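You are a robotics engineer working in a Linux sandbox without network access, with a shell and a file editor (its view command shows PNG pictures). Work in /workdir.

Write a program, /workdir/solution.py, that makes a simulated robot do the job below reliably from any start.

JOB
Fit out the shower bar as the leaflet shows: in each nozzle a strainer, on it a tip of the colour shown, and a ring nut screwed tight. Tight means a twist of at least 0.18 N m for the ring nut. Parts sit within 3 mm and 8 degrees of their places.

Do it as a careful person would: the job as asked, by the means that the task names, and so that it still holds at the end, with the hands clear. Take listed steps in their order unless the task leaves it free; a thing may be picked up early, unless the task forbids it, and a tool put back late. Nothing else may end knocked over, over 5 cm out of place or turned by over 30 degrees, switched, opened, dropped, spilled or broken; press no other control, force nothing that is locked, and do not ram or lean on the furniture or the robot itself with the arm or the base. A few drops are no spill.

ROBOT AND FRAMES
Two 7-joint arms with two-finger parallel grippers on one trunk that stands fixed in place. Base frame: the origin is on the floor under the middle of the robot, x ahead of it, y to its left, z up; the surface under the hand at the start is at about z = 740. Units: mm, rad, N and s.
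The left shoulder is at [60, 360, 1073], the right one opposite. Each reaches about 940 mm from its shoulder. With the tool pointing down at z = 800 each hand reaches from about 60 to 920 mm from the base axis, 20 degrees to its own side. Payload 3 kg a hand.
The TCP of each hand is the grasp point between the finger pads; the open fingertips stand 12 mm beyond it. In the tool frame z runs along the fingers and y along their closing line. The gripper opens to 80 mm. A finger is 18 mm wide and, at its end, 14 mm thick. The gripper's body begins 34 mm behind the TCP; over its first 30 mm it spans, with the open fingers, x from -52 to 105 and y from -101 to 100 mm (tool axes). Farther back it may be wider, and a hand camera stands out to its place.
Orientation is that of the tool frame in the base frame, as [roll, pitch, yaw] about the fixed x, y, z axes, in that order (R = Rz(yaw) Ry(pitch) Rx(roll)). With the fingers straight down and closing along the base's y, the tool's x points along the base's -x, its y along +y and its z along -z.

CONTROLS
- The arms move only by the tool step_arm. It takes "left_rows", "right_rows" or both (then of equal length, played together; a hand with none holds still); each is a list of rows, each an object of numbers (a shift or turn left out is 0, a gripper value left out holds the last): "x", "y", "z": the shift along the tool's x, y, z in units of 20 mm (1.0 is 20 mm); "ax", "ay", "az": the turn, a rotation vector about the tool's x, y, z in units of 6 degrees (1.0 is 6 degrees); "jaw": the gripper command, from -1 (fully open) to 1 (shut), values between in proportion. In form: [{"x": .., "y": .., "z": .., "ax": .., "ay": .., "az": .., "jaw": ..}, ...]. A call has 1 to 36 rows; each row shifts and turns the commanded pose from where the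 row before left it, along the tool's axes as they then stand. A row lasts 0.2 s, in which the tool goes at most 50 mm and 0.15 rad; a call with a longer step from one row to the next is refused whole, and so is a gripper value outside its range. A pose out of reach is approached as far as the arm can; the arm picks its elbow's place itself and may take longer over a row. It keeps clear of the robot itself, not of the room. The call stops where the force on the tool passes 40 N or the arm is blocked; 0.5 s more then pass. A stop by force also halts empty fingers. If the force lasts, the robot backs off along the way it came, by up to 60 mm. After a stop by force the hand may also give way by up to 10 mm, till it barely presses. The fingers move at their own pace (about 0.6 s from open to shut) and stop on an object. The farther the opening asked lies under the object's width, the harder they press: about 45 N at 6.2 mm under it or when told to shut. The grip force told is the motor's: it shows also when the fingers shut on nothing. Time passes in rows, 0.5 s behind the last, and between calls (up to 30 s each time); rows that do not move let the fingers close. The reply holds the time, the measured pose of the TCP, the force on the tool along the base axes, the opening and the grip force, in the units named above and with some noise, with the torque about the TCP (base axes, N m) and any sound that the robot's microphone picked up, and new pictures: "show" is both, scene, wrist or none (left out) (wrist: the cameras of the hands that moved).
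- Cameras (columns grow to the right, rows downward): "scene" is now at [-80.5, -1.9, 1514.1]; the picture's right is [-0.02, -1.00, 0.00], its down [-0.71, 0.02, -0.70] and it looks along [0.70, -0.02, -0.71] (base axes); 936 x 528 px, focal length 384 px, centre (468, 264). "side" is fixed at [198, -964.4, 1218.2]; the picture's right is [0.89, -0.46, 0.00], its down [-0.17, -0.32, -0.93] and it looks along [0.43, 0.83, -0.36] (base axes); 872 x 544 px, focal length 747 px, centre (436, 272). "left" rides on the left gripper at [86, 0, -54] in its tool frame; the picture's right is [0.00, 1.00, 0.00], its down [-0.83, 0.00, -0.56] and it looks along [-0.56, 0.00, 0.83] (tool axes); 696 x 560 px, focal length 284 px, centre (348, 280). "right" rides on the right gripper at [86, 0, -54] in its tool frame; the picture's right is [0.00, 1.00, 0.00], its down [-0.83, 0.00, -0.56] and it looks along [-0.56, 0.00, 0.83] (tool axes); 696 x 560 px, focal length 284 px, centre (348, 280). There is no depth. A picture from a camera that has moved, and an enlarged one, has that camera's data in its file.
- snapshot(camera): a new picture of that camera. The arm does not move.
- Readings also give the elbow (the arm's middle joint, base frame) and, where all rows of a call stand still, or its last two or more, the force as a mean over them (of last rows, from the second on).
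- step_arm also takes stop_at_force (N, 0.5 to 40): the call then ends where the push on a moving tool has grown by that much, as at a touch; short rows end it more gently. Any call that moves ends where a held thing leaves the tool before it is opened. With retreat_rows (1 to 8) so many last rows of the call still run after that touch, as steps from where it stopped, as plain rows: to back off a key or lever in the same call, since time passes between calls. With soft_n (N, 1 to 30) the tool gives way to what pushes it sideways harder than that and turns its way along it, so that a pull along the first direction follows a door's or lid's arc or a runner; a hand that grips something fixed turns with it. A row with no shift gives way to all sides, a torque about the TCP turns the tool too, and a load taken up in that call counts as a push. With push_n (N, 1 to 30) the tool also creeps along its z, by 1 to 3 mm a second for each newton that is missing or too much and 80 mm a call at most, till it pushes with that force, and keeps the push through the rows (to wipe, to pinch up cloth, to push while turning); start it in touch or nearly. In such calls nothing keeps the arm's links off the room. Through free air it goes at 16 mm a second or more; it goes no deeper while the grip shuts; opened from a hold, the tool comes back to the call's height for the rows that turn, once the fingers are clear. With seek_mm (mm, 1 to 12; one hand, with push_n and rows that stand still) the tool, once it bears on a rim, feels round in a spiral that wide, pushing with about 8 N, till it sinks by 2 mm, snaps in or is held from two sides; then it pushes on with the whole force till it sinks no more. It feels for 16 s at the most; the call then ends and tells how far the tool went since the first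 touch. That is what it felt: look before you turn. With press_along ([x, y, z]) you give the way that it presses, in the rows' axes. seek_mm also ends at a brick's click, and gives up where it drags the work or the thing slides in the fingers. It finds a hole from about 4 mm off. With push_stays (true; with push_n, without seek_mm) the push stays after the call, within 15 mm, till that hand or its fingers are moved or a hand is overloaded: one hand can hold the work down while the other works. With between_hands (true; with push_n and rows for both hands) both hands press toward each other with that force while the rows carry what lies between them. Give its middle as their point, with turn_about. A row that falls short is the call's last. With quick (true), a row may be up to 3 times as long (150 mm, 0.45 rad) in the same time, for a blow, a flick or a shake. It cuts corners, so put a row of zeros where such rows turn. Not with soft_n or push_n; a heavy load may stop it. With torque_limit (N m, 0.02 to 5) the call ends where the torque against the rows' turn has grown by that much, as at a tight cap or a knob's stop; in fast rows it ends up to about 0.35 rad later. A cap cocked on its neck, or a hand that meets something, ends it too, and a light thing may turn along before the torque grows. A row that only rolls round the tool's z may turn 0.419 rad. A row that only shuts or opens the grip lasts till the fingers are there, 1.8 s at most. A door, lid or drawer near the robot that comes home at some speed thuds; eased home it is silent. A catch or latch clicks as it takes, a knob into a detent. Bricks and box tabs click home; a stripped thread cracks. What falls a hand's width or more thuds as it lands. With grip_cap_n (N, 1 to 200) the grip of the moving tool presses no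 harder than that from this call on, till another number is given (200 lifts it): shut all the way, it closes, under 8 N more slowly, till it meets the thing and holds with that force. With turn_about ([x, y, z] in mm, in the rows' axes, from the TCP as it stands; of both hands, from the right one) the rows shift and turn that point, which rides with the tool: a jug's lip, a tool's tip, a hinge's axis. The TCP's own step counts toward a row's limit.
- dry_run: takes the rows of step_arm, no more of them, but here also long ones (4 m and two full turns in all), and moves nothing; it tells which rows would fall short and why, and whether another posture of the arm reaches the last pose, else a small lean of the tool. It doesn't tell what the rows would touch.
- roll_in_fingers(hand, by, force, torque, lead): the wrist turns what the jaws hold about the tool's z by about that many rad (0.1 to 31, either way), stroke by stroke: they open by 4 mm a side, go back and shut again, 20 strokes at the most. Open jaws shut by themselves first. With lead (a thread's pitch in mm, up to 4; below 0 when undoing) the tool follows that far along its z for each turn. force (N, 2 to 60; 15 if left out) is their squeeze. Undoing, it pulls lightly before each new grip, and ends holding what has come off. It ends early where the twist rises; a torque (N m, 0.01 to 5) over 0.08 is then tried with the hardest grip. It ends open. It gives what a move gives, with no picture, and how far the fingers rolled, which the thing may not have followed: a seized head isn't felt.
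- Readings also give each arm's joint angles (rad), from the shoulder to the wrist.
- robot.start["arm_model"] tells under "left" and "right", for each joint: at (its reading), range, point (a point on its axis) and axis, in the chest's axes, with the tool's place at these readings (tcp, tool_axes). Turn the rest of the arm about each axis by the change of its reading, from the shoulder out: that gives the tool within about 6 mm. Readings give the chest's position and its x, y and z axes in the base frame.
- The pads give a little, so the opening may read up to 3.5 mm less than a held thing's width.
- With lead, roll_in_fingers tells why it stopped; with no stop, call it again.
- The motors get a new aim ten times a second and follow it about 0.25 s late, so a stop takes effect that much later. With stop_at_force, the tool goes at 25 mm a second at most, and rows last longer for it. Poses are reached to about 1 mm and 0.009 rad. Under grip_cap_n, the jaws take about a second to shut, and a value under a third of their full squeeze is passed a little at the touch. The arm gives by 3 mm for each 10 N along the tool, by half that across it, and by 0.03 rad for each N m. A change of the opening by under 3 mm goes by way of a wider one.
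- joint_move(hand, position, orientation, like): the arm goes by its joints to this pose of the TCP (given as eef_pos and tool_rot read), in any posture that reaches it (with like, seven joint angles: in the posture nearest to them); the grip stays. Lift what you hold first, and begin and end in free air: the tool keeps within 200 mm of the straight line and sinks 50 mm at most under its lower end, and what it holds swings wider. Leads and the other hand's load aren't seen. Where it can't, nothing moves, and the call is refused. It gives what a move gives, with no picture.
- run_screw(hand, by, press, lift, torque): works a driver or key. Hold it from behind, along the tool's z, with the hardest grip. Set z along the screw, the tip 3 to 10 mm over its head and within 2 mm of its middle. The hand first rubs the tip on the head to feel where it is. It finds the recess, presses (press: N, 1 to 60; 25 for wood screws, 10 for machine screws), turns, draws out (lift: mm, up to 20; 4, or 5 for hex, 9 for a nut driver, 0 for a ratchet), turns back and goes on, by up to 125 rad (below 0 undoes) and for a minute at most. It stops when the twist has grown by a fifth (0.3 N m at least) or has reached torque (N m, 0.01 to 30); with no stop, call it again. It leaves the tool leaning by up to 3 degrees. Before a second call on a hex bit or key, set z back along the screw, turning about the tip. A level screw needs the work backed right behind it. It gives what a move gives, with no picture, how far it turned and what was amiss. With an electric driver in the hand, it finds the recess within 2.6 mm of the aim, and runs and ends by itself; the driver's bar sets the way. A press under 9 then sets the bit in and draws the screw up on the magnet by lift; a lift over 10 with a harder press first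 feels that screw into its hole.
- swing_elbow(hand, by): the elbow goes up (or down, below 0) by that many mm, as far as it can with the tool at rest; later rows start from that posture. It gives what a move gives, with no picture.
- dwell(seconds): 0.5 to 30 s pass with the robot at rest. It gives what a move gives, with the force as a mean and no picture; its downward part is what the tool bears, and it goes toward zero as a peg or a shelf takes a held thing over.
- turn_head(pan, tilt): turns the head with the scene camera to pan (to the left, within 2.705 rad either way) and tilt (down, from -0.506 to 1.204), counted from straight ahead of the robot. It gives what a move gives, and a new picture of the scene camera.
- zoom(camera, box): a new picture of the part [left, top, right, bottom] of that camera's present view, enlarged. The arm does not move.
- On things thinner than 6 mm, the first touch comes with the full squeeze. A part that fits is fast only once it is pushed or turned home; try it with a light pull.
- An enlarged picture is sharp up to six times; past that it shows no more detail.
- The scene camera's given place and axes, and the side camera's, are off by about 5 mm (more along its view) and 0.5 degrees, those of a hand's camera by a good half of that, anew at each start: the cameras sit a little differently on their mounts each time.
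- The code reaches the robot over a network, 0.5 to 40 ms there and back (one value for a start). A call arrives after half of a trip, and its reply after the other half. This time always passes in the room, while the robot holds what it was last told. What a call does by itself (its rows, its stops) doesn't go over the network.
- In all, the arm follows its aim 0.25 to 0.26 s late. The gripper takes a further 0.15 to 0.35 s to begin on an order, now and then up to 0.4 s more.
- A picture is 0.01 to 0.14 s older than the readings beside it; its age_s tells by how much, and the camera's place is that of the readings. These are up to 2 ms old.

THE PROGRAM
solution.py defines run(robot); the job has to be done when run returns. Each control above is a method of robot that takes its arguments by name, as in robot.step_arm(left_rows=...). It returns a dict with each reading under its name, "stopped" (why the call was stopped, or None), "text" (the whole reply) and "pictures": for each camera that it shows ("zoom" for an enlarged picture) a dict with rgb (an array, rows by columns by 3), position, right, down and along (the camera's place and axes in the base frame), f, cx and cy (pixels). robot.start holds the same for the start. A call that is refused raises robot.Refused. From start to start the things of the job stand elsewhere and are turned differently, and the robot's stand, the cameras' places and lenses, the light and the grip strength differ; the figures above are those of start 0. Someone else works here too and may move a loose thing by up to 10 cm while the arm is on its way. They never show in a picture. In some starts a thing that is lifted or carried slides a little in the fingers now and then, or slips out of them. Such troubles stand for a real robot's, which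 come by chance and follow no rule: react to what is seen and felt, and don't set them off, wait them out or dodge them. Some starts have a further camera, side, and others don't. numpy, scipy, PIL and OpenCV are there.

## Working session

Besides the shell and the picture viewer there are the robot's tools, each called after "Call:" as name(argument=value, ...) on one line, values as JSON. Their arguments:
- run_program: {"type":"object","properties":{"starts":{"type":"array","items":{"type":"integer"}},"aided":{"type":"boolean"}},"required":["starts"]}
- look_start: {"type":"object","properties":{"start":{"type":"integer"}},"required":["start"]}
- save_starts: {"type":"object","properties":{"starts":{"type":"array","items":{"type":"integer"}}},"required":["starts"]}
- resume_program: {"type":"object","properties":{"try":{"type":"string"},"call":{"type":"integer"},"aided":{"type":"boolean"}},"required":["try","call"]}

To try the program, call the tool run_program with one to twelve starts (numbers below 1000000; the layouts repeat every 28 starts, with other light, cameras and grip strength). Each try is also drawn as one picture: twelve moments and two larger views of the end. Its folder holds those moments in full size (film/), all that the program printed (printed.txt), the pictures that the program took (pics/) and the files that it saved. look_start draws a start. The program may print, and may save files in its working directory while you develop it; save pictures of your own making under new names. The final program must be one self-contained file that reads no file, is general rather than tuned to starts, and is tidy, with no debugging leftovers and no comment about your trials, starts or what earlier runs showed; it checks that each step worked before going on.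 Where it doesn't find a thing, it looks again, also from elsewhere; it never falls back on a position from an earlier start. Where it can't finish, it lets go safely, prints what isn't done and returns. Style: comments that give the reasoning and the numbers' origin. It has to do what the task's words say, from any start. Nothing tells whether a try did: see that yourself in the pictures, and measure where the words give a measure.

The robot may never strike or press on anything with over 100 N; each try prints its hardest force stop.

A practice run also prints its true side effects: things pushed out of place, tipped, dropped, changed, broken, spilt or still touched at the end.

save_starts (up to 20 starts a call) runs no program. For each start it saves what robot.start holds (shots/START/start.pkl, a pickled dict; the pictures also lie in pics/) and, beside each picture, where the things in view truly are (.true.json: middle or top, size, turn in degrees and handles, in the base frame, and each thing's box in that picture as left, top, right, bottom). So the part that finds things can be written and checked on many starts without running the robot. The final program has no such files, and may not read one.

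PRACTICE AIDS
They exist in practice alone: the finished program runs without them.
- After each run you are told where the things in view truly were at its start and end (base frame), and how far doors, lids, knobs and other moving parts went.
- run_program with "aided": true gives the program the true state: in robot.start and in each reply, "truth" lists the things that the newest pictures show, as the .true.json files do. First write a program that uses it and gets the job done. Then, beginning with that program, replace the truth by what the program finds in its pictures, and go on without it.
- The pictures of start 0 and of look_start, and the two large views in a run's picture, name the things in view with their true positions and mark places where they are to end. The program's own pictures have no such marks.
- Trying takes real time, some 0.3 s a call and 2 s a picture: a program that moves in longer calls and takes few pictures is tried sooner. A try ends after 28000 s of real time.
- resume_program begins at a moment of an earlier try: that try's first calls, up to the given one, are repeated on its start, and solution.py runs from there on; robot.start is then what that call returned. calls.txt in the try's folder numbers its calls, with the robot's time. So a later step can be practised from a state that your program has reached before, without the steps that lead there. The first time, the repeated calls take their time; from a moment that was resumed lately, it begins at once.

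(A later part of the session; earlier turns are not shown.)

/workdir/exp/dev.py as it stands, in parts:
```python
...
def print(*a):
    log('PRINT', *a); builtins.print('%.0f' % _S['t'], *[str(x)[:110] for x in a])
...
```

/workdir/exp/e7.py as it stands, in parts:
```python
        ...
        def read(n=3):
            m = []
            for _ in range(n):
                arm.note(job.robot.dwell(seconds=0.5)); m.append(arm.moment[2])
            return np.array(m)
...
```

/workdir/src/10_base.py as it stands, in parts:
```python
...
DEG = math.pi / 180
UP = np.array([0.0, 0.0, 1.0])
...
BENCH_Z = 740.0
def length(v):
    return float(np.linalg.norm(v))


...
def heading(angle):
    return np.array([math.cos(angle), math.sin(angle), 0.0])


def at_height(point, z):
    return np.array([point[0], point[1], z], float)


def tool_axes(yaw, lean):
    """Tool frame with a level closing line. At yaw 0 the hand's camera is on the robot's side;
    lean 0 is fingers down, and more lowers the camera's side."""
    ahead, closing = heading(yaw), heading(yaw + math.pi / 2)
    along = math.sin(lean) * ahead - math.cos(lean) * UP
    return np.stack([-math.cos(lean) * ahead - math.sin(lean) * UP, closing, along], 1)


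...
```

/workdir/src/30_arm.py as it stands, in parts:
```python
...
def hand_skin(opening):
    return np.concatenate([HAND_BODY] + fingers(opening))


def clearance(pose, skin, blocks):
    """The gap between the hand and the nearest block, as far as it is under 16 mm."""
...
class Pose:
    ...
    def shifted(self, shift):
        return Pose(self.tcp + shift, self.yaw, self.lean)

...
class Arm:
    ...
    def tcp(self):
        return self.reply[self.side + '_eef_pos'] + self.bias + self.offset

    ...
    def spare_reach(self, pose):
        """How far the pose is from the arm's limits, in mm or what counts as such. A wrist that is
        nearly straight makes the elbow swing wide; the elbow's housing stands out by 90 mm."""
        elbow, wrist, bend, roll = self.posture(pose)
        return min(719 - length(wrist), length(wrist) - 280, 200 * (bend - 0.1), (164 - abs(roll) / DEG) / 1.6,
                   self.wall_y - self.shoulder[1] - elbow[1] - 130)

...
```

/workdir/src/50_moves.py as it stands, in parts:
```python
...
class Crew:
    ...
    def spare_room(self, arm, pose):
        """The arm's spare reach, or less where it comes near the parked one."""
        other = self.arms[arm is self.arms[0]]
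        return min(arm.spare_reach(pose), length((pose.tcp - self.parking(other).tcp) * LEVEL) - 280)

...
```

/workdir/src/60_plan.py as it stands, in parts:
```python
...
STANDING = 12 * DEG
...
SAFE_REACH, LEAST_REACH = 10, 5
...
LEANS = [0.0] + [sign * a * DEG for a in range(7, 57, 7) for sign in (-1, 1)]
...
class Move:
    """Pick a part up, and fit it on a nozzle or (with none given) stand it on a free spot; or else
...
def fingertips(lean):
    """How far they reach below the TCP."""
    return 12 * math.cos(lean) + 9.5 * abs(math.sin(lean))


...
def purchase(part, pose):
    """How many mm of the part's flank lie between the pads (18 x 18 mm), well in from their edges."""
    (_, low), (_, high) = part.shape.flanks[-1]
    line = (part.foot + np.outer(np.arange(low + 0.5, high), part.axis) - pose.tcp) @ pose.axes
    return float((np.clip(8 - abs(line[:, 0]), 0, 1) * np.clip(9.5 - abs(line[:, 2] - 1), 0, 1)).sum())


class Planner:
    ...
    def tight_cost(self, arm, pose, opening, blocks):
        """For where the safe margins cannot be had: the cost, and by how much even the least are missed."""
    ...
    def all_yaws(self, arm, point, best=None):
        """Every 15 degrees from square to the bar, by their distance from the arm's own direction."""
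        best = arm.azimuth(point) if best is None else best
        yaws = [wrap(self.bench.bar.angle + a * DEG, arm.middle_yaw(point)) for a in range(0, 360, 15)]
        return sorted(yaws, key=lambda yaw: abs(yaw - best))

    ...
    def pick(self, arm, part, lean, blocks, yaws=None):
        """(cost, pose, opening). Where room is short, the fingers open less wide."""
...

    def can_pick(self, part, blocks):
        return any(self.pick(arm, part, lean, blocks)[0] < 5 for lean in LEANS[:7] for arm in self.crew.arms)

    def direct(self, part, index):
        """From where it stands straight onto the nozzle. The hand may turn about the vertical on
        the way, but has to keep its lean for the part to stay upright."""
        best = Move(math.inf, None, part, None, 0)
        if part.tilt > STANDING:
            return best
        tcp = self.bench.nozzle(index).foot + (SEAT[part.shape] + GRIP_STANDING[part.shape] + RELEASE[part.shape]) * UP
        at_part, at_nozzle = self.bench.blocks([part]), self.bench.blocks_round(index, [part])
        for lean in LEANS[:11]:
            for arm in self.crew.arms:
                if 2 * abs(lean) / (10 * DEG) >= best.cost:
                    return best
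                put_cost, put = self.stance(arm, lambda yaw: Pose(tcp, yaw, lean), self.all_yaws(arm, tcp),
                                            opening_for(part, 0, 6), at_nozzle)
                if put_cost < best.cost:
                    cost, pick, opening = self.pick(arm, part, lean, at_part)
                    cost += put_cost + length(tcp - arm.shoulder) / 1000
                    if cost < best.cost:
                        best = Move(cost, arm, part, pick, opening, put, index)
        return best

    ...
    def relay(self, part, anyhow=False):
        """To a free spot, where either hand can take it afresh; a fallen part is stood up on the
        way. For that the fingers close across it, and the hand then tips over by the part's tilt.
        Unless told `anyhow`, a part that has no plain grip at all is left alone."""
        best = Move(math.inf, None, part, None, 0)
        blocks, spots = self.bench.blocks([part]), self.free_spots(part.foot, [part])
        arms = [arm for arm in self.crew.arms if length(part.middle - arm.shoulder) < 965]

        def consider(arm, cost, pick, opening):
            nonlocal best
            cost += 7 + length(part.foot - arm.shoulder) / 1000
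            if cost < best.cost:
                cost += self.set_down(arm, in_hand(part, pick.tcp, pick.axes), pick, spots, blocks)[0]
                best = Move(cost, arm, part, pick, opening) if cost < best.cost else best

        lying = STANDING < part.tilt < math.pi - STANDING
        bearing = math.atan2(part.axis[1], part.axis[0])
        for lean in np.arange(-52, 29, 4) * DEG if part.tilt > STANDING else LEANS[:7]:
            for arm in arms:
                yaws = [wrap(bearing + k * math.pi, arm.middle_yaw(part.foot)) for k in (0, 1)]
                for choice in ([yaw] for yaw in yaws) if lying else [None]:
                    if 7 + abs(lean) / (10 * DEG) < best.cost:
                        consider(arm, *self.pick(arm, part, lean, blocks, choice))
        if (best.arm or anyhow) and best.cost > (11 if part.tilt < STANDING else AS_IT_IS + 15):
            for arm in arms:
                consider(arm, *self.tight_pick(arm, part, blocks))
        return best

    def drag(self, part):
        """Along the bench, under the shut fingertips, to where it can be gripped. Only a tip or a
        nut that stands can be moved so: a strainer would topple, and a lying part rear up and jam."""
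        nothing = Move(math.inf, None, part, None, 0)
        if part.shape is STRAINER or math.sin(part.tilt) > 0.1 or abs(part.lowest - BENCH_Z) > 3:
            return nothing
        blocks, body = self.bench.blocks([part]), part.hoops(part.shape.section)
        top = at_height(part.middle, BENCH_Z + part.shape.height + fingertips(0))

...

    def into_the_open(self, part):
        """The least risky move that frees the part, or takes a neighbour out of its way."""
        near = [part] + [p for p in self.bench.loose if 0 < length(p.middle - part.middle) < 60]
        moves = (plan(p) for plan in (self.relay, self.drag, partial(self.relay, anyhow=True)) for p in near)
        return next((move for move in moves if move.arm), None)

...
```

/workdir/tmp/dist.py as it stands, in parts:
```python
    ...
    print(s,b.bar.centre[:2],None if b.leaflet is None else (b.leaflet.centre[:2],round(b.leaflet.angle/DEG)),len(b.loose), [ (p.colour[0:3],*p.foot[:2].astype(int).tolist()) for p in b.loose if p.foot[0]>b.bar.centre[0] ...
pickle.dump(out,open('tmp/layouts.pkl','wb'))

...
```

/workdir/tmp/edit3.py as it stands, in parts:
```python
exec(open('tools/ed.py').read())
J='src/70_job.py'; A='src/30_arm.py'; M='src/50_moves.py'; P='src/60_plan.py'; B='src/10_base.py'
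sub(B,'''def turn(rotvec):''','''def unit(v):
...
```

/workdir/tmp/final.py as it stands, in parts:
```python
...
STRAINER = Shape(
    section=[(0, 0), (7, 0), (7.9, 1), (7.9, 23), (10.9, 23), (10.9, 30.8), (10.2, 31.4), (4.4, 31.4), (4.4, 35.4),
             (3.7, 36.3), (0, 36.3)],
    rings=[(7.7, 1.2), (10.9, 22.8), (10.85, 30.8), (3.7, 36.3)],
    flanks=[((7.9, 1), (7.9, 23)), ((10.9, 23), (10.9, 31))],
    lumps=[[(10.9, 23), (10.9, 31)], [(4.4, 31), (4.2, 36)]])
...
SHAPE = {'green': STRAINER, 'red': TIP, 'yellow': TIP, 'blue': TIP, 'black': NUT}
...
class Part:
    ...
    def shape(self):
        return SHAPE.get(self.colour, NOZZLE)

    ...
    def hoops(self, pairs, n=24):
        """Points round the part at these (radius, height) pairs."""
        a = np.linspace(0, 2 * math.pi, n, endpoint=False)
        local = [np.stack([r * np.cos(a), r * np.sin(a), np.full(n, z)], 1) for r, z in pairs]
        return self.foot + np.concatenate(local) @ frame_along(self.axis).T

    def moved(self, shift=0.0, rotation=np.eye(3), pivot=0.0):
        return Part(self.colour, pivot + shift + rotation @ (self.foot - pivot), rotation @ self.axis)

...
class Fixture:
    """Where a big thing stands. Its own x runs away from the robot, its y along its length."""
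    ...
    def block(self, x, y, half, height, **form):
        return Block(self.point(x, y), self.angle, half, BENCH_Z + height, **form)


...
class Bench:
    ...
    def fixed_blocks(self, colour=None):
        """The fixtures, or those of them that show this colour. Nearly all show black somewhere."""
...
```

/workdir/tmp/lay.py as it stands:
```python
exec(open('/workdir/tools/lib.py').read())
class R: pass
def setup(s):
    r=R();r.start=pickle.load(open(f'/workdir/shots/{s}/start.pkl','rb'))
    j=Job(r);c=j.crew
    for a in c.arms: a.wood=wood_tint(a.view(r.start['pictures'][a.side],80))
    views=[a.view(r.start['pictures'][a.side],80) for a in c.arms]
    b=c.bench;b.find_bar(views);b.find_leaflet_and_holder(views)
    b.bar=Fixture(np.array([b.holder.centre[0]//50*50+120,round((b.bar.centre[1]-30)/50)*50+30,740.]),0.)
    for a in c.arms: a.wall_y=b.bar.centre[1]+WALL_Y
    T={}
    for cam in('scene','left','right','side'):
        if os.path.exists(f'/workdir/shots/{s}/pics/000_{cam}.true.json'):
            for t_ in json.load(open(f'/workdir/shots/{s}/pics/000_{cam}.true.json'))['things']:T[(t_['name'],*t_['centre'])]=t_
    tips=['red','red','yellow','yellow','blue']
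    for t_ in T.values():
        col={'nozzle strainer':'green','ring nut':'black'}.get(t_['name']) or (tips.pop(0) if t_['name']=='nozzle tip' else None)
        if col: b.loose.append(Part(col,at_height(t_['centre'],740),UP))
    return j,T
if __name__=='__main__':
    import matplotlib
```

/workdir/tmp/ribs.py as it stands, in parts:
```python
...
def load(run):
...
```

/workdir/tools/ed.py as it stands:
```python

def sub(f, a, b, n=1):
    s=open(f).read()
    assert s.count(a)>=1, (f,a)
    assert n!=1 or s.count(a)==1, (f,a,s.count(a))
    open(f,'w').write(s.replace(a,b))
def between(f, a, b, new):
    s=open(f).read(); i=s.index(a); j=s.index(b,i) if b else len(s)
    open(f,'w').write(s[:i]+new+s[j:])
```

View /workdir/tmp/dist.png

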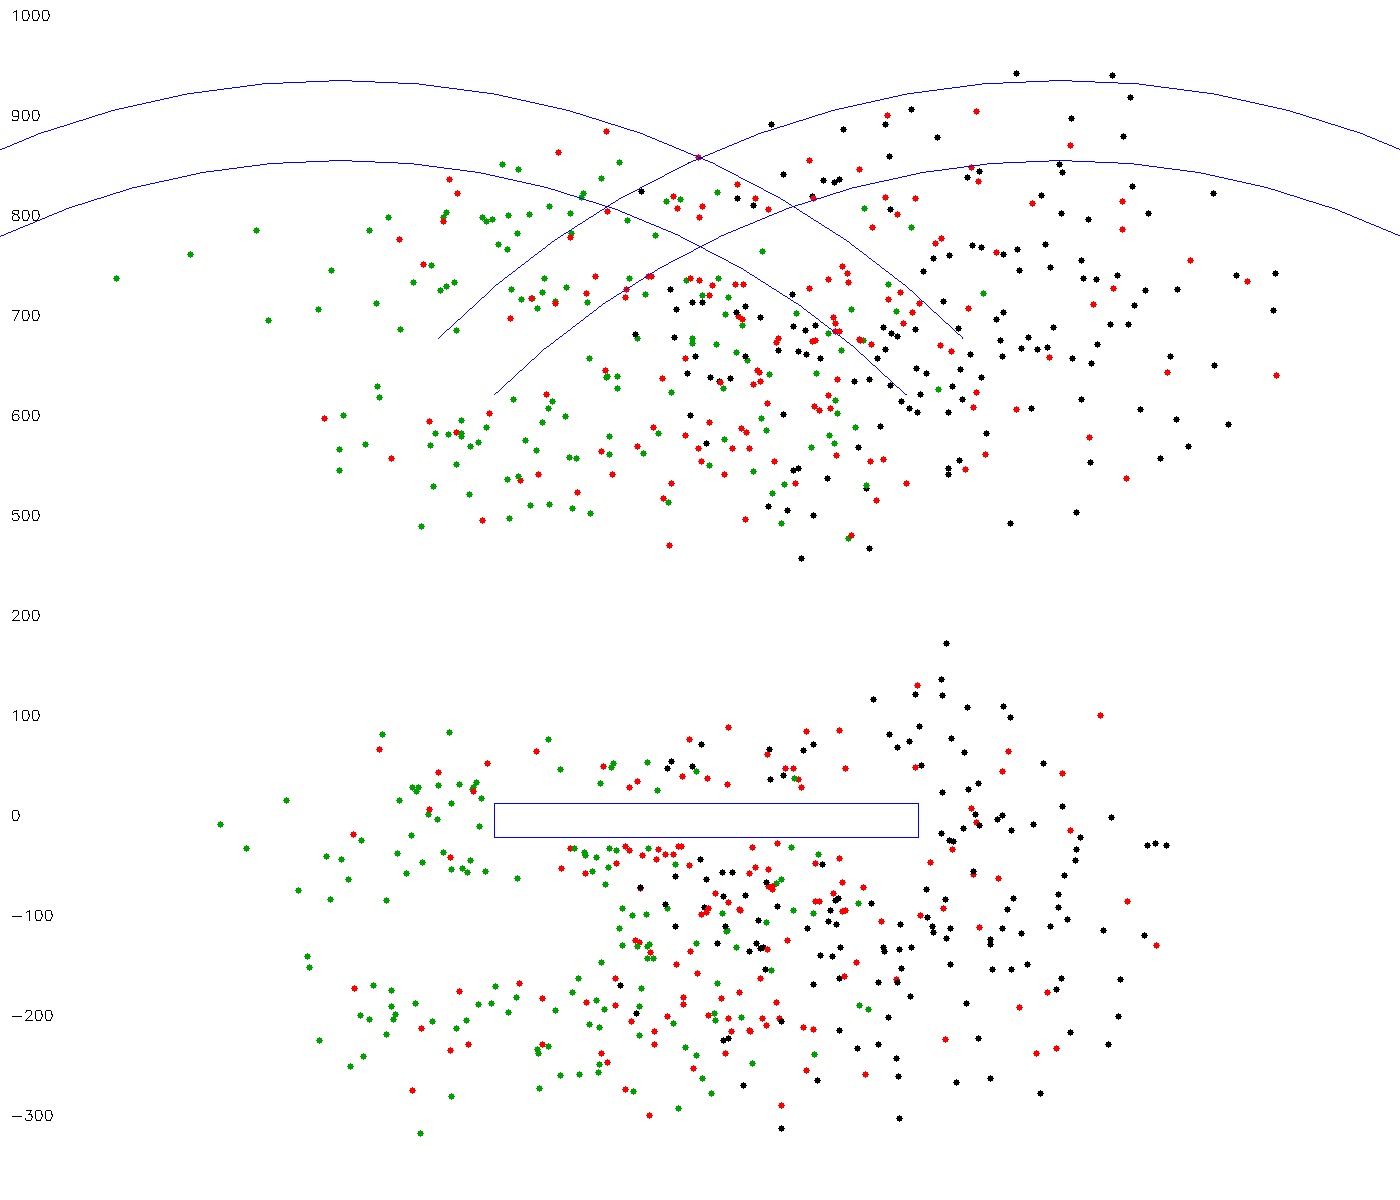

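```bash
cd /workdir && python3 - <<'E'
exec(open('tools/ed.py').read())
f='src/60_plan.py'
between(f,"    def can_pick(self","    def direct(","""    def can_pick(self, part, blocks, leans=LEANS[:7]):
        return any(self.pick(arm, part, lean, blocks)[0] < 5 for lean in leans for arm in self.crew.arms)

""")
sub(f,"if part.tilt > STANDING else LEANS[:7]:","if part.tilt > STANDING else LEANS[:13]:")
between(f,"    def drag(self, part):","    def into_the_open(",'''    def presses(self, part, lean, blocks):
        """Moves that set the shut fingers, 18 x 28 mm at their end, on the part's top; the best first.
        Leant far over, they have to bear on it with their lower edge."""
        top, moves = at_height(part.middle, BENCH_Z + part.shape.height), []
        across = (0, -6.5, 6.5) if abs(lean) < 15 * DEG else (math.copysign(8, lean),)
        for arm, x, y in product(self.crew.arms, across, (0, -10, 10)):
            for rank, yaw in enumerate(self.all_yaws(arm, top)):
                pose = Pose(at_height(top - tool_axes(yaw, lean) @ [x, y, 12], top[2] + fingertips(lean)), yaw, lean)
                if self.crew.spare_room(arm, pose) > LEAST_REACH:
                    cost, missed = self.tight_cost(arm, pose, 0, blocks)
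                    moves += [] if missed else [Move(cost + 0.04 * rank + 0.3 * math.hypot(x, y), arm, part, pose, 0)]
        return sorted(moves, key=lambda move: move.cost)

    def drag(self, part):
        """Along the bench, under the fingertips, to where it can be gripped. Only a tip or a nut
        that stands can be moved so: a strainer would topple, and a lying part rear up and jam."""
        best = Move(math.inf, None, part, None, 0)
        if part.shape is STRAINER or math.sin(part.tilt) > 0.1 or abs(part.lowest - BENCH_Z) > 3:
            return best
        blocks, body = self.bench.blocks([part]), part.hoops(part.shape.section)

        def room(shift):
            return np.array([block.clearance(body + shift) for block in blocks])

        @cache
        def frees(way):
            """The part may not come any closer to what it is close to already."""
            return (all((room(s * np.array(way)) > least).all() for s in shares)
                    and self.can_pick(part.moved(np.array(way)), blocks, LEANS[:11]))

        def is_clear(move, way):
            costs = (self.tight_cost(move.arm, move.pick.shifted(s * way), 0, blocks) for s in shares[::-1])
            return all(cost < move.cost + 3 and not missed for cost, missed in costs)

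        least, shares = np.minimum(room(0), 2) - 0.3, np.linspace(0.1, 1, 10)
        ways = [heading(self.bench.bar.angle + a * DEG) * far for a in range(0, 360, 15) for far in (30, 60, 90, 120)]
        ways.sort(key=lambda way: 0.3 * length(way) - room(way).min())
        for lean in LEANS:
            for move in self.presses(part, lean, blocks)[:6] if abs(lean) / (10 * DEG) + 6 < best.cost else ():
                for way in ways if move.cost < best.cost else ():
                    if is_clear(move, way) and frees(tuple(way)):
                        best, move.drag = move, way
                        break
        return best

''')
E
cat > tmp/t12.py <<'E'
# offline: standing parts in awkward places
exec(open('/workdir/tmp/lay.py').read().split("if __name__")[0])
import time
def _p(p): return 'None' if p is None else '%s y%.0f l%.0f' % (p.tcp.round(1),p.yaw / DEG, p.lean / DEG)
j,T=setup(1); b=j.bench; b.holder=None
def case(bar,leaf,col,x,y):
    b.bar=Fixture(np.array([*bar,740.]),0.); b.leaflet=leaf and Fixture(np.array([leaf[0],leaf[1],740.]),leaf[2]*DEG)
    for a in j.crew.arms: a.wall_y=bar[1]+690
    p=Part(col,np.array([x,y,740.]),UP); b.loose=[p]; out=[];t0=time.time()
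    for n in range(3):
        m=j.planner.into_the_open(p)
        if not m: out.append('NONE');break
        g=clearance(m.pick,hand_skin(m.opening),b.blocks([m.part])); r=m.arm.spare_reach(m.pick)
        if m.drag is not None:
            m.part.foot=m.part.foot+m.drag; out.append('DRAG %s %s gap%.1f reach%.1f c%.0f'%(m.drag[:2].round(),_p(m.pick),g,r,m.cost)); continue
        out.append('%s[%s gap%.1f reach%.1f hold%.1f c%.0f]'%(m.arm.side[0],_p(m.pick),g,r,purchase(m.part,m.pick),m.cost)); break
    return out, time.time()-t0
if __name__=='__main__':
  for c in [((770,-70),(915,-188,-3),'red',803,1),((770,30),(886,82,-4.5),'yellow',940,-169),((770,30),(886,82,-4.5),'yellow',905,-187)]+[((769,30),(862,104,7),*c) for c in [('yellow',793,58),('yellow',793,30),('yellow',793,0),('yellow',800,0),('yellow',810,0),('yellow',830,0),('black',806,58),('black',802,0),('black',820,0),('green',797,0),('green',793,30)]]:
    out,t=case(*c); print(*c[2:],'::',*out,'%.0fs'%t,flush=True)
E
python3 tmp/t12.py
```

```text
red 803 1 :: NONE 6s
yellow 940 -169 :: NONE 3s
yellow 905 -187 :: r[[ 903.5 -187.5  760.4] y20 l27 gap9.0 reach9.9 hold8.1 c14] 2s
yellow 793 58 :: DRAG [23. 87.] [799.5  68.  774. ] y0 l0 gap2.2 reach6.0 c14 l[[816.3 144.9 760. ] y-8 l-0 gap9.4 reach12.7 hold8.0 c8] 7s
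yellow 793 30 :: NONE 6s
yellow 793 0 :: NONE 6s
yellow 800 0 :: NONE 7s
yellow 810 0 :: DRAG [ 8. 29.] [813.4  10.  775.9] y0 l14 gap5.1 reach9.8 c7 l[[821.7  29.  761.5] y-0 l15 gap8.1 reach9.5 hold7.8 c11] 8s
yellow 830 0 :: DRAG [ -0. -60.] [833.2 -10.  776.6] y0 l21 gap16.0 reach8.2 c7 r[[829.2 -60.1 760. ] y5 l12 gap9.0 reach9.9 hold8.1 c10] 7s
black 806 58 :: DRAG [ 8. 29.] [811.   58.  778.7] y-180 l-7 gap8.8 reach13.4 c3 l[[813.8  87.  762. ] y0 l7 gap7.6 reach18.8 hold11.6 c10] 1s
black 802 0 :: DRAG [  31. -116.] [804.4   2.4 779.5] y45 l14 gap2.5 reach14.8 c10 r[[ 833.1 -115.9  762. ] y0 l7 gap8.0 reach10.2 hold11.6 c10] 3s
black 820 0 :: DRAG [  8. -29.] [817.1 -10.  779.5] y0 l14 gap9.7 reach7.1 c6 r[[827.6 -29.  763.1] y4 l16 gap8.7 reach9.9 hold10.7 c11] 6s
green 797 0 :: r[[802.    0.3 779.3] y3 l11 gap2.3 reach9.1 hold2.9 c25] 4s
green 793 30 :: l[[796.3  30.  777.3] y-0 l5 gap2.4 reach9.6 hold4.0 c20] 5s
```

```bash
cd /workdir && cat > tmp/t13.py <<'E'
exec(open('/workdir/tmp/t12.py').read().split("\nif __name__=='__main__':")[0])
for bar,x,y in (((770,-70),803,1),((769,30),793,30),((769,30),793,0)):
    b.bar=Fixture(np.array([*bar,740.]),0.); b.leaflet=None
    part=Part('red',np.array([x,y,740.]),UP); b.loose=[part]; blocks=b.blocks([part]); top=at_height(part.middle,762)
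    print(bar,x,y)
    for ox in (6.5,9,12):
      for lean in np.arange(4,17,2)*DEG:
        row=[]
        for yaw in np.array([-30,-15,0,15])*DEG:
            pose=Pose(at_height(top - tool_axes(yaw, lean) @ [ox, -10, 12], top[2] + fingertips(lean)), yaw, lean)
            row.append('g%5.1f r%5.1f'%(clearance(pose,hand_skin(0),blocks),j.crew.arms[1].spare_reach(pose)))
        print(ox,'%2.0f'%(lean/DEG),' | '.join(row))
E
python3 tmp/t13.py
```

```text
(770, -70) 803 1
6.5  4 g  0.4 r-17.0 | g  0.0 r-14.5 | g  6.1 r-12.6 | g  0.0 r-11.5
6.5  6 g  0.5 r-10.2 | g -0.3 r -7.8 | g  4.4 r -6.4 | g -0.3 r -6.3
6.5  8 g  0.2 r -3.5 | g -0.7 r -1.2 | g  2.7 r -0.4 | g -0.7 r -1.2
6.5 10 g -1.2 r  2.9 | g -1.2 r  5.1 | g  1.1 r  5.4 | g -1.2 r  3.6
6.5 12 g -1.7 r  9.1 | g -1.7 r 11.3 | g  0.3 r 11.0 | g -1.7 r  8.3
6.5 14 g -2.2 r 15.1 | g -2.2 r 17.1 | g -1.0 r 16.4 | g -2.2 r 12.8
6.5 16 g -2.8 r 20.8 | g -2.8 r 22.8 | g -2.0 r 21.5 | g -2.8 r 17.1
9  4 g  0.3 r-19.4 | g  0.0 r-16.9 | g  8.4 r-14.9 | g  0.0 r-13.4
9  6 g  0.3 r-12.6 | g -0.3 r-10.2 | g  6.7 r -8.7 | g -0.3 r -8.2
9  8 g  0.4 r -6.0 | g -0.7 r -3.6 | g  5.0 r -2.6 | g -0.7 r -3.1
9 10 g -0.1 r  0.4 | g -1.2 r  2.7 | g  3.2 r  3.2 | g -1.2 r  1.8
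9 12 g -0.7 r  6.7 | g -1.7 r  8.9 | g  1.5 r  8.8 | g -1.7 r  6.5
9 14 g -2.0 r 12.7 | g -2.2 r 14.8 | g -0.1 r 14.3 | g -2.2 r 11.0
9 16 g -2.8 r 18.4 | g -2.8 r 20.5 | g -1.1 r 19.4 | g -2.8 r 15.3
12  4 g  0.1 r-22.4 | g  0.0 r-19.8 | g 11.3 r-17.5 | g  0.0 r-15.7
12  6 g -0.1 r-15.6 | g -0.3 r-13.1 | g  9.6 r-11.3 | g -0.3 r-10.4
12  8 g -0.2 r -8.9 | g -0.7 r -6.5 | g  7.9 r -5.3 | g -0.7 r -5.3
12 10 g -0.1 r -2.5 | g -1.2 r -0.1 | g  6.1 r  0.6 | g -1.2 r -0.4
12 12 g  0.0 r  3.8 | g -1.7 r  6.0 | g  4.4 r  6.3 | g -1.7 r  4.4
12 14 g -0.6 r  9.8 | g -2.2 r 12.0 | g  2.7 r 11.7 | g -2.2 r  8.9
12 16 g -2.0 r 15.6 | g -2.8 r 17.7 | g  0.9 r 16.9 | g -2.8 r 13.3
(769, 30) 793 30
6.5  4 g  0.0 r  3.9 | g  0.0 r  6.4 | g  0.0 r  8.3 | g -1.7 r  9.5
6.5  6 g -0.7 r 10.6 | g -0.3 r 13.1 | g -0.3 r 14.6 | g -1.8 r 14.8
6.5  8 g -2.0 r 17.2 | g -0.7 r 19.7 | g -0.7 r 20.6 | g -1.9 r 20.0
6.5 10 g -3.4 r 23.6 | g -1.5 r 26.0 | g -1.2 r 26.5 | g -2.1 r 24.9
6.5 12 g -4.4 r 29.8 | g -2.6 r 32.2 | g -2.2 r 32.1 | g -2.6 r 29.6
6.5 14 g -5.7 r 35.7 | g -4.0 r 38.1 | g -3.3 r 37.5 | g -4.0 r 34.1
6.5 16 g -6.9 r 41.4 | g -4.9 r 43.7 | g -4.7 r 42.6 | g -4.9 r 38.4
9  4 g  0.0 r  1.4 | g  0.0 r  4.0 | g  1.3 r  6.1 | g  0.0 r  7.6
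9  6 g -0.3 r  8.2 | g -0.3 r 10.7 | g  0.2 r 12.3 | g -0.3 r 12.9
9  8 g -0.7 r 14.8 | g -0.7 r 17.3 | g -0.7 r 18.4 | g -0.7 r 18.1
9 10 g -1.3 r 21.2 | g -1.2 r 23.6 | g -1.2 r 24.3 | g -1.2 r 23.0
9 12 g -2.4 r 27.4 | g -1.7 r 29.8 | g -1.7 r 29.9 | g -1.7 r 27.8
9 14 g -3.9 r 33.3 | g -2.2 r 35.7 | g -2.2 r 35.4 | g -2.2 r 32.3
9 16 g -4.9 r 39.0 | g -3.0 r 41.4 | g -2.8 r 40.5 | g -3.0 r 36.6
12  4 g  0.6 r -1.5 | g  0.0 r  1.0 | g  3.2 r  3.4 | g  0.0 r  5.3
12  6 g -0.1 r  5.3 | g -0.3 r  7.8 | g  2.0 r  9.6 | g -0.3 r 10.6
12  8 g -0.7 r 11.9 | g -0.7 r 14.4 | g  0.4 r 15.7 | g -0.7 r 15.8
12 10 g -1.2 r 18.3 | g -1.2 r 20.8 | g -0.1 r 21.6 | g -1.2 r 20.8
12 12 g -1.7 r 24.5 | g -1.7 r 26.9 | g -1.5 r 27.3 | g -1.7 r 25.6
12 14 g -2.2 r 30.5 | g -2.2 r 32.9 | g -2.2 r 32.8 | g -2.2 r 30.2
12 16 g -3.0 r 36.2 | g -2.8 r 38.6 | g -2.8 r 38.0 | g -2.8 r 34.5
(769, 30) 793 0
6.5  4 g  0.0 r -8.4 | g  0.0 r -6.0 | g  0.0 r -4.1 | g -4.4 r -3.0
6.5  6 g -0.3 r -1.6 | g -0.3 r  0.8 | g -0.3 r  2.0 | g -5.6 r  2.1
6.5  8 g -0.4 r  5.0 | g -0.7 r  7.3 | g -0.7 r  8.0 | g -7.0 r  7.1
6.5 10 g -0.5 r 11.4 | g -1.2 r 13.6 | g -1.2 r 13.8 | g -7.9 r 12.0
6.5 12 g -0.4 r 17.6 | g -1.7 r 19.7 | g -2.2 r 19.4 | g -9.2 r 16.6
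6.5 14 g -0.3 r 23.6 | g -2.2 r 25.6 | g -3.3 r 24.7 | g-10.3 r 21.0
6.5 16 g -1.1 r 29.3 | g -2.8 r 31.2 | g -4.7 r 29.8 | g-11.1 r 25.2
9  4 g  0.0 r-10.9 | g  0.0 r -8.4 | g  1.3 r -6.3 | g -2.1 r -4.9
9  6 g -0.3 r -4.1 | g -0.3 r -1.7 | g  0.2 r -0.2 | g -3.4 r  0.3
9  8 g -0.7 r  2.5 | g -0.7 r  4.9 | g -0.7 r  5.8 | g -4.8 r  5.3
9 10 g -0.8 r  9.0 | g -1.2 r 11.2 | g -1.2 r 11.6 | g -5.8 r 10.2
9 12 g -0.8 r 15.2 | g -1.7 r 17.3 | g -1.7 r 17.2 | g -7.2 r 14.8
9 14 g -0.8 r 21.2 | g -2.2 r 23.2 | g -2.2 r 22.6 | g -8.4 r 19.3
9 16 g -1.0 r 26.9 | g -2.8 r 28.9 | g -2.8 r 27.7 | g -9.2 r 23.5
12  4 g  0.0 r-13.9 | g  0.0 r-11.3 | g  3.2 r -9.0 | g  0.0 r -7.1
12  6 g -0.3 r -7.0 | g -0.3 r -4.6 | g  1.9 r -2.8 | g -0.8 r -1.9
12  8 g -0.7 r -0.4 | g -0.7 r  2.0 | g  0.4 r  3.2 | g -2.1 r  3.1
12 10 g -1.2 r  6.1 | g -1.2 r  8.3 | g -0.1 r  9.0 | g -3.6 r  8.0
12 12 g -1.2 r 12.3 | g -1.7 r 14.5 | g -1.5 r 14.6 | g -4.6 r 12.7
12 14 g -1.6 r 18.3 | g -2.2 r 20.4 | g -2.2 r 20.0 | g -6.0 r 17.2
12 16 g -1.7 r 24.1 | g -2.8 r 26.1 | g -2.8 r 25.2 | g -6.9 r 21.4
```

```bash
cd /workdir && python3 - <<'E'
exec(open('tools/ed.py').read())
f='src/60_plan.py'
between(f,"    def presses(self","    def drag(",'''    def presses(self, part, lean, blocks):
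        """Moves that set the shut fingers, 18 x 28 mm at their end, on the part's top; the best first.
        Leant, they bear on it with their lower edge, which has to be within 5 mm of its middle."""
        top, moves = at_height(part.middle, BENCH_Z + part.shape.height), []
        middle = 9 * np.sign(lean) * np.array([1, 0, 0])
        offsets = list(product((0, -3.5, 2.5, 4.5) if lean else (0, -6.5, 6.5), (0, -10, 10), [0]))
        for arm in self.crew.arms:
            for (rank, yaw), offset in product(enumerate(self.all_yaws(arm, top)), offsets):
                tcp = top - tool_axes(yaw, lean) @ (middle + math.copysign(1, lean) * np.array(offset) + 12 * UP)
                pose = Pose(at_height(tcp, top[2] + fingertips(lean)), yaw, lean)
                if self.crew.spare_room(arm, pose) > LEAST_REACH:
                    cost, missed = self.tight_cost(arm, pose, 0, blocks)
                    moves += [] if missed else [Move(cost + 0.04 * rank + 0.3 * length(offset), arm, part, pose, 0)]
        return sorted(moves, key=lambda move: move.cost)

''')
sub(f,"        for lean in LEANS:\n            for move in self.presses","        for lean in sorted(np.arange(-14, 15) * 3.5 * DEG, key=abs):\n            for move in self.presses")
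E
python3 tmp/t12.py; cat tools/drops.py
```

```text
red 803 1 :: DRAG [ 31. 116.] [813.2  11.  775.9] y0 l14 gap4.0 reach10.4 c9 l[[834.1 116.9 760. ] y-15 l7 gap7.6 reach10.3 hold8.1 c10] 6s
yellow 940 -169 :: NONE 4s
yellow 905 -187 :: r[[ 903.5 -187.5  760.4] y20 l27 gap9.0 reach9.9 hold8.1 c14] 2s
yellow 793 58 :: DRAG [23. 87.] [805.7  58.  774.6] y0 l4 gap4.7 reach7.4 c6 l[[816.3 144.9 760. ] y-8 l-0 gap9.4 reach12.7 hold8.0 c8] 8s
yellow 793 30 :: DRAG [ 31. 116.] [804.9  30.  775.1] y0 l7 gap2.0 reach7.3 c11 l[[823.3 146.1 760. ] y-12 l1 gap9.0 reach9.9 hold8.0 c8] 12s
yellow 793 0 :: NONE 11s
yellow 800 0 :: DRAG [  31. -116.] [810.2   0.  775.9] y0 l14 gap2.2 reach8.2 c11 r[[ 831.1 -115.9  760. ] y0 l7 gap7.6 reach11.8 hold8.1 c10] 9s
yellow 810 0 :: DRAG [ 8. 29.] [815.8  10.  775.9] y0 l14 gap7.5 reach7.7 c6 l[[821.7  29.  761.5] y-0 l15 gap8.1 reach9.5 hold7.8 c11] 7s
yellow 830 0 :: DRAG [ -0. -60.] [830.8 -10.  776.6] y0 l21 gap16.0 reach10.2 c5 r[[829.2 -60.1 760. ] y5 l12 gap9.0 reach9.9 hold8.1 c10] 6s
black 806 58 :: DRAG [ 0. 60.] [810.8  68.  778.2] y-180 l-4 gap8.4 reach6.9 c6 l[[806. 118. 762.] y0 l0 gap4.5 reach15.0 hold11.5 c11] 1s
black 802 0 :: DRAG [ 15. -26.] [810.3  -0.  779.5] y180 l-14 gap4.0 reach8.7 c7 r[[820.2 -26.  765.2] y-0 l14 gap8.0 reach9.7 hold9.4 c11] 6s
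black 820 0 :: DRAG [  8. -29.] [821.6   0.  779.9] y0 l18 gap11.7 reach7.0 c5 r[[827.6 -29.  763.1] y4 l16 gap8.7 reach9.9 hold10.7 c11] 8s
green 797 0 :: r[[802.    0.3 779.3] y3 l11 gap2.3 reach9.1 hold2.9 c25] 4s
green 793 30 :: l[[796.3  30.  777.3] y-0 l5 gap2.4 reach9.6 hold4.0 c20] 5s
import glob,re,sys
seen=set()
for f in sorted(glob.glob('runs/*/log.txt')):
    L=open(f).read().split('\n'); fetch=None; delib=False
    for i,l in enumerate(L):
        if ' fetch Move' in l: fetch=l; delib=False; t0=None
        if "'grip_cap_n': 20" in l: t0=float(l.split()[0])
        if 'DROP at' in l: delib=True
        if fetch and (('left the tool' in l and ' play ' in l) or 'no longer in the fingers' in l or 'has dropped' in l):
            m=re.search(r'Move\(\S+ (\w+) (\w+) \[([^\]]*)\]',fetch)
            if not m: continue
            col=m.group(2); pos=re.search(r'\[([^\]]*)\]',l)
            nxt=next((x for x in L[i:] if re.search(r'any_pose %s'%col,x) and '#' not in x),'')
            up=next((re.search(r'%s\[[^\]]*\]'%col,x.split(' -')[0] if x.endswith(' -') else x) for x in L[i:] if 'update +' in x and col+'[' in x),None)
            print(f.split('/')[1],'D' if delib else 'N',l.split()[0],'dt %.1f'%(float(l.split()[0])-(t0 or 0)),col,'from',' '.join(m.group(3).split()[:2]),'at',pos and ' '.join(pos.group(1).split()),'->',up and up.group(0),' '.join(nxt.split()[2:8])[:44]); fetch=None
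```

```bash
cd /workdir && python3 tools/drops.py | grep " N " | cut -c1-170
```

```text
014_start12 N 501.6 dt 4.1 black from 675.5 -399.9 at 772.4 -226.5 884.9 -> None black [ 706.9 -304.1 740.2] t0.2
014_start7 N 548.5 dt 3.4 black from 611.7 -121.1 at 660.2 -104.4 881.5 -> None 
015_start5 N 284.0 dt 7.6 green from 506.8 -11.2 at 518.6 -32.5 881.2 -> None green [ 690.4 -126. 747.3] t79.5
017_start31 N 350.0 dt 15.5 green from 437.7 43.2 at 434.6 87.4 880.7 -> green[408. 103.] green [433.4 88.3 747. ] t80.2
017_start35 N 449.6 dt 7.2 green from 417.4 -17.4 at 433.5 6.9 879.4 -> green[ 447. -121.] 
017_start35 N 888.4 dt 3.5 black from 696. -115.2 at 753.1 -78.5 884.6 -> None black [649.9 -61.3 787. ] t94.2
017_start41 N 379.7 dt 4.5 red from 520.5 58.9 at 768.1 -32.7 871.9 -> None red [634.4 -54.8 750.4] t98.9 [-0.76
017_start41 N 723.5 dt 3.3 black from 803.9 -458. at 798.1 -406.8 876.6 -> None black [ 775. -551. 765.3] t178.6
017_start41 N 958.1 dt 4.8 black from 490.7 -89.5 at None -> None 
019_start62 N 193.1 dt 0.0 red from 765.2 -294.2 at 767.3 -295.5 759.5 -> None 
026_start1 N 227.3 dt 10.7 green from 676.9 -135.2 at 441. -114.1 786.5 -> green[ 651. -134.] green [523.3 -97.6 747. ] t80.9
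026_start1 N 534.6 dt 4.0 blue from 680.3 -159.6 at 768.5 -120.5 871.2 -> None blue [ 728.3 -127.8 750.3] t98.4
026_start30 N 688.0 dt 3.3 black from 612.7 -207.7 at 647. -176.2 876.8 -> None black [ 824.7 -283.8 765.4] t178.6
029_start30 N 347.2 dt 14.2 green from 414.4 -130.6 at 434.9 120.6 793.4 -> green[418. 101.] green [394.1 118.1 748. ] t80.8
029_start40 N 396.7 dt 0.0 green from 758.2 37.1 at 745.5 54.3 754. -> green[742.  55.] green [789.4 42.9 748. ] t81.0
039_start30 N 179.6 dt 5.0 black from 714.8 -432.9 at 460.5 -155.2 872.2 -> None 
041_start14 N 350.4 dt 350.4 yellow from 795.1 62.7 at 802.2 62.7 760.8 -> yellow[794. 218.] yellow [797.7 256.7 740.3] t0.1 [0.
041_start16 N 995.5 dt 13.7 black from 691.9 -185.7 at None -> None 
041_start19 N 651.5 dt 4.0 black from 640.6 -29.3 at 758.1 91.5 887.8 -> None black [ 650.1 -260.6 739.8] t0.5
041_start30 N 112.6 dt 6.6 red from 746.6 -146.2 at 421.6 -1.4 872.9 -> None 
043_start14 N 1253.2 dt 9.3 black from 729.8 29.5 at 713.8 101.9 890.6 -> black[710.  71.] black [708.8 71.6 764.6] t178.4 [
044_start22 N 470.6 dt 4.7 black from 671.2 -336.7 at 769.5 -108.9 890.4 -> black[287. 126.] black [ 588.5 -177. 740. ]
044_start24 N 172.1 dt 3.8 yellow from 905.1 -187.5 at 830. -202.9 878. -> None yellow [ 940.1 -169.3 739.3] t1.5
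044_start24 N 346.1 dt 3.8 green from 631.3 81.9 at 718.4 5.6 883.1 -> green[658.  55.] green [640.1 75.2 747. ] t80.9
044_start25 N 127.5 dt 6.1 green from 792. -211.5 at 525.9 46.2 885.7 -> None green [651.6 -73. 746.9] t79.8 [-0.76
044_start25 N 546.8 dt 3.7 yellow from 622.3 -127.9 at 715.9 -159.4 870.9 -> None 
044_start25 N 784.7 dt 4.3 black from 694.9 -410.5 at 755. -302.4 881.8 -> black[ 759. -536.] black [ 765.1 -528.4 757.9] t89.8
```

```bash
cd /workdir && python3 tools/drops.py | grep " D " | grep black | cut -c1-170; grep -n -B12 -A12 "470.6  PRINT" runs/044_start22/log.txt | cut -c1-210; sed -n '/470.6  PRINT/,$p' runs/044_start22/log.txt | grep -v -E "route|any_pose  ?[a-z]* \[|#.* any_pose|swing"| head -24 | cut -c1-200
```

```text
016_start0 D 588.9 dt 6.2 black from 744.6 -536.5 at None -> None 
016_start1 D 610.9 dt 7.1 black from 600.6 -472.6 at None -> None 
016_start10 D 892.4 dt 5.6 black from 744.8 -407.5 at None -> None black [ 822.4 -412.2 765. ]
016_start5 D 526.0 dt 4.8 black from 674.6 -349.8 at None -> None 
016_start8 D 585.8 dt 5.1 black from 689.3 -105.2 at None -> None black [733.5 -16.3 764.3] t177.7 [
016_start9 D 835.8 dt 8.2 black from 748.6 -578.5 at None -> None black [ 787.4 -431.8 765.4] t178.7
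017_start31 D 896.5 dt 7.4 black from 664. -120. at None -> black[719.  48.] black [735.9 50. 739.8] t0.7 [-0.01
017_start32 D 1046.6 dt 6.6 black from 609.2 -117.6 at None -> None 
017_start34 D 563.9 dt 6.6 black from 462.3 -102.5 at None -> None 
017_start35 D 654.8 dt 5.0 black from 608.5 -248.5 at None -> None black [649.9 -61.3 787. ] t94.2
017_start39 D 628.5 dt 5.5 black from 558.5 -391.8 at None -> None 
017_start40 D 864.6 dt 6.4 black from 743.1 -385.1 at None -> None 
017_start41 D 701.7 dt 5.2 black from 808. -447.6 at None -> None black [ 775. -551. 765.3] t178.6
026_start1 D 673.9 dt 5.4 black from 600.1 -472.9 at None -> None 
026_start10 D 1071.6 dt 6.8 black from 428.2 -61.6 at None -> black[566.  48.] 
026_start30 D 841.9 dt 6.3 black from 776.3 -345.9 at None -> None black [ 824.7 -283.8 765.4] t178.6
026_start39 D 710.9 dt 6.1 black from 558.8 -391.7 at None -> None 
026_start40 D 1056.8 dt 6.4 black from 742.3 -383.2 at None -> None 
026_start62 D 633.2 dt 8.3 black from 587.1 -282.9 at None -> None black [717.5 -93. 758.4] t90.0 [-0.99
026_start69 D 1347.8 dt 7.3 black from 856.4 -356. at None -> None black [ 810.7 -243.5 739.8] t1.1
029_start13 D 667.6 dt 5.2 black from 827.9 -512.6 at None -> None black [ 824.5 -518.1 758.8] t90.1
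029_start30 D 1048.6 dt 5.7 black from 577. -4.4 at None -> None black [714.1 -43.3 740. ] t1.3
029_start32 D 1204.9 dt 6.3 black from 427.9 1.8 at None -> None black [ 292.9 -772.2 675.9] t89.8
029_start35 D 957.1 dt 5.1 black from 608.6 -248.7 at None -> None black [ 682.6 -240.3 766. ]
029_start40 D 1007.7 dt 6.4 black from 744.9 -381.8 at None -> None black [ 709. -368.9 765. ]
029_start62 D 694.8 dt 7.9 black from 610. -433.5 at None -> None 
029_start65 D 730.4 dt 5.6 black from 747. -576.6 at None -> None 
029_start69 D 1123.5 dt 7.8 black from 856.8 -355.1 at None -> None black [ 854.5 -308.2 765.3] t178.2
223- 448.0   play 7 {'stop_at_force': 8.0} [770.9  31.7 840.5] y30 l7 err [1.2 1.  2.3] w 15.1 g 18.8 F [-2.1 -0.8  5.2] M [-0.04  0.06 -0.02] 
224- 448.0   let_go
225- 450.9   #99 fit blue [769.6  31.  816.4] t0.1 d [-0.23  0.35 -0.33] s 0.61 
226- 450.9  fetch Move(0.8 right black [ 671.2 -336.7  740. ] t0.0 pick [ 671.2 -336.7  762. ] y0 l0 op 49 put [ 769.5 -109.   825.8] y15 l0 noz 0 drag None)
227- 455.1   route r [ 671.2 -336.7  864. ] y0 l0 err [-2.4  1.3  0.2] q [ 0.2  0.5 -0.2  2.   0.2  0.7 -0.1] elb 26 wall 1047
228- 456.7   #100 fetch black [ 670.3 -336.4  740. ] t0.0 d [-0.62  0.01 -0.01] s 0.57 
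229- 456.7   #101 fetch black [ 670.4 -336.4  765.5] t180.0 d [ 0.07 -0.   -0.08] s 0.35 
230- 465.9   play 1 {'grip_cap_n': 20} [ 670.2 -336.3  762.8] y0 l-0 err [ 0.9  0.1 -1.2] w 36.0 g 20.2 F [-0.5  0.2 -1.4] M [-0.02  0.    0.  ] 
231- 465.9   #102 fetch black [ 670.4 -335.9  740. ] t0.1 d [0.05 0.57 0.02] s 0.53 
232- 467.4  fit
233- 470.6   play 13 {} [ 769.5 -108.9  890.4] y15 l-0 err [ 0.4  0.5 -1. ] w 5.5 g 0.1 F [ 0.3 -0.6  0.2] M [-0.02  0.01 -0.01] stopped in row 13 (right hand): the held thing left the tool; the commanded pose 
234- 470.6   route r [ 769.1 -109.4  891.5] y15 l-0 err [ 0.4  0.5 -1. ] q [ 0.4  0.9 -0.1  1.2  0.1  1.1  0. ] elb 12 wall 973
235: 470.6  PRINT stopped in row 13 (right hand): the held thing left the tool; the commanded pose is now the measured one
236- 470.6  free_hands
237- 476.3  search
238- 478.6   route r [ 769.5 -109.  1000. ] y19 l0 err [ 0.5 -1.5 -0.8] q [ 0.4  0.7 -0.1  1.1  0.1  1.3 -0. ] elb 8 wall 983
239- 479.8   route r [ 759.5 -119.  1000. ] y19 l0 err [ 0.3  0.5 -0.3] q [ 0.4  0.7 -0.1  1.2  0.1  1.2 -0. ] elb 9 wall 988
240- 481.8   route r [ 599.5 -119.5 1000. ] y24 l0 err [-0.7  1.9 -1.3] q [ 0.5  0.2 -0.   2.   0.   0.9 -0. ] elb 2 wall 1021
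241- 484.8   route r [ 530. -480.  980.] y0 l0 err [-2.3 -0.4  0.6] q [ 0.1 -0.1 -0.4  2.4 -0.   0.8 -0.2] elb -7 wall 1103
242- 490.5   route l [ 758.6  181.  1000. ] y-14 l0 err [0.9 0.4 0.3] q [ 0.   0.6  0.3  1.4 -0.2  1.2  0.1] elb 28 wall 397
243- 494.0   route l [530. 480. 980.] y0 l0 err [-0.3  0.8 -0. ] q [-0.3 -0.1  0.1  2.4  0.   0.8 -0.3] elb -2 wall 348
244- 496.4   route r [ 760.4 -419.  1000. ] y-5 l0 err [ 1.7  1.  -0.2] q [ 0.2  0.6 -0.3  1.5  0.2  1.1 -0.1] elb 30 wall 1071
245- 499.6   route r [ 439.5 -120.  1000. ] y32 l0 err [-0.3  0.6 -0.6] q [ 0.6 -0.2  0.   2.5 -0.   0.8  0. ] elb -1 wall 1072
246- 499.6   update + black[287. 126.]/3 -
247- 499.6  fetch Move(0.8 right black [ 598.3 -171.8  740. ] t0.0 pick [ 598.3 -171.8  762. ] y15 l0 op 49 put [ 769.5 -109.   825.8] y15 l0 noz 0 drag None)
 470.6  PRINT stopped in row 13 (right hand): the held thing left the tool; the commanded pose is now the measured one
 470.6  free_hands
 476.3  search
 499.6   update + black[287. 126.]/3 -
 499.6  fetch Move(0.8 right black [ 598.3 -171.8  740. ] t0.0 pick [ 598.3 -171.8  762. ] y15 l0 op 49 put [ 769.5 -109.   825.8] y15 l0 noz 0 drag None)
 504.5   #103 fetch black [ 591.9 -176.8  740. ] t0.0 d [-6.35 -4.98  0.01] s 0.12 
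 504.5   #104 fetch black [ 591.4 -176.7  765.6] t180.0 d [-0.57  0.03  0.03] s 0.18 
 504.5   examine black [ 598.3 -171.8  740. ] t0.0
 513.5    #105 examine black [ 594.8 -172.8  743. ] t1.3 d [-3.52 -1.03  3.04] s 0.06 
 513.5  fetch Move(0.8 right black [ 588.5 -177.   740. ] t0.4 pick [ 588.4 -177.1  762. ] y15 l0 op 49 put [ 769.5 -109.   825.8] y15 l0 noz 0 drag None)
 520.5   #118 fetch black [ 588.1 -177.1  740. ] t0.4 d [-0.41 -0.09 -0.  ] s 0.50 
 520.5   #119 fetch black [ 588.1 -177.3  765.6] t179.6 d [ 0.03  0.02 -0.05] s 0.30 
 526.2   play 1 {'grip_cap_n': 20} [ 588.7 -176.9  761.8] y15 l-0 err [ 0.3 -0.8 -0.2] w 35.2 g 19.3 F [ 0.3 -0.7  0.6] M [ 0.   -0.01  0.01] 
 526.2   #120 fetch black [ 588.  -177.2  740. ] t0.0 d [-0.47 -0.19 -0.02] s 0.48 
 527.7  fit
 530.4   #121 check_grip black [ 769.4 -110.4  869.6] t1.0 d [-0.01  0.01 -0.05] s 0.45 
 530.4   #122 fit red [ 769.6 -109.1  816.7] t0.1 d [ 0.12  0.08 -0.01] s 0.58 
 540.6   play 38 {'stop_at_force': 8.0} [ 770.  -108.9  824.6] y15 l-1 err [-0.2  0.2 -1.9] w 35.1 g 19.0 F [-3.3 -1.   1.1] M [-0.01  0.05  0.  ] 
 540.6   let_go
 543.2   #123 fit black [ 769.9 -109.   802.3] t0.7 d [ 0.42  0.11 -0.51] s 0.43 
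 543.2  screw 0
 551.0   #124 look black [ 769.7 -108.7  803.1] t0.4 d [-0.19  0.35  0.34] s 0.46 
 551.0   RIBS 16 true err z 803.1
 553.4   play 8 {'stop_at_force': 8} [ 770.1 -108.8  823.5] y204 l-0 err [ 0.6  0.1 -1.6] w 49.0 g 0.1 F [ 0.2  0.  -0.5] M [0.01 0.   0.02] 
```

```bash
cd /workdir && cat > tmp/t14.py <<'E'
# offline: random standing parts behind the bar
exec(open('/workdir/tmp/t12.py').read().split("\nif __name__=='__main__':")[0])
L=pickle.load(open('tmp/layouts.pkl','rb')); rng=np.random.default_rng(int(sys.argv[1])); n=0; t00=time.time()
while time.time()-t00<float(sys.argv[2]):
    d=L[int(rng.integers(28))]; col=rng.choice(['red','black','green']); r=SHAPE[col].radius
    bar=tuple(d['bar'][:2]); leaf=(*d['leaflet'][0][:2],d['leaflet'][1]/DEG)
    x,y=np.round(np.array(bar)+[rng.uniform(20,150),rng.uniform(-300,300)])
    if min(math.hypot(x-60,y-360*s) for s in(1,-1))>885: continue
    b.bar=Fixture(np.array([*bar,740.]),0.); b.leaflet=Fixture(np.array([leaf[0],leaf[1],740.]),leaf[2]*DEG)
    fb=b.fixed_blocks(); fb=fb[:7]+fb[12:]
    if min(k.clearance(np.array([[x,y,z] for z in(730,745,755)])) for k in fb[1:])<r+4 or (abs(y-bar[1])<215 and x-bar[0]<r+13): continue
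    out,t=case(bar,leaf,str(col),x,y); n+=1
    print('FAIL' if out[-1]=='NONE' or out[-1][0]=='D' else 'ok',tuple(map(float,bar)),tuple(round(float(v)) for v in leaf),repr(str(col)),x,y,'rel',x-bar[0],y-bar[1],'R %.0f'%min(math.hypot(x-60,y-360*s) for s in(1,-1)),'::',*out,'%.0fs'%t,flush=True)
E
(OMP_NUM_THREADS=1 python3 tmp/t14.py 1 400 > tmp/t14_1.txt &  OMP_NUM_THREADS=1 python3 tmp/t14.py 2 400 > tmp/t14_2.txt; wait); cat tmp/t14_?.txt | wc -l; grep -c DRAG tmp/t14_?.txt; grep -h FAIL tmp/t14_?.txt | cut -c1-200
```

```text
412
tmp/t14_1.txt:43
tmp/t14_2.txt:37
FAIL (820.0, -120.0) (924, -104, -7) 'red' 874.0 30.0 rel 54.0 150.0 R 878 :: NONE 6s
FAIL (820.0, -120.0) (924, -104, -7) 'red' 862.0 30.0 rel 42.0 150.0 R 867 :: NONE 7s
FAIL (820.0, -170.0) (954, -100, 4) 'red' 901.0 -94.0 rel 81.0 76.0 R 882 :: NONE 5s
```

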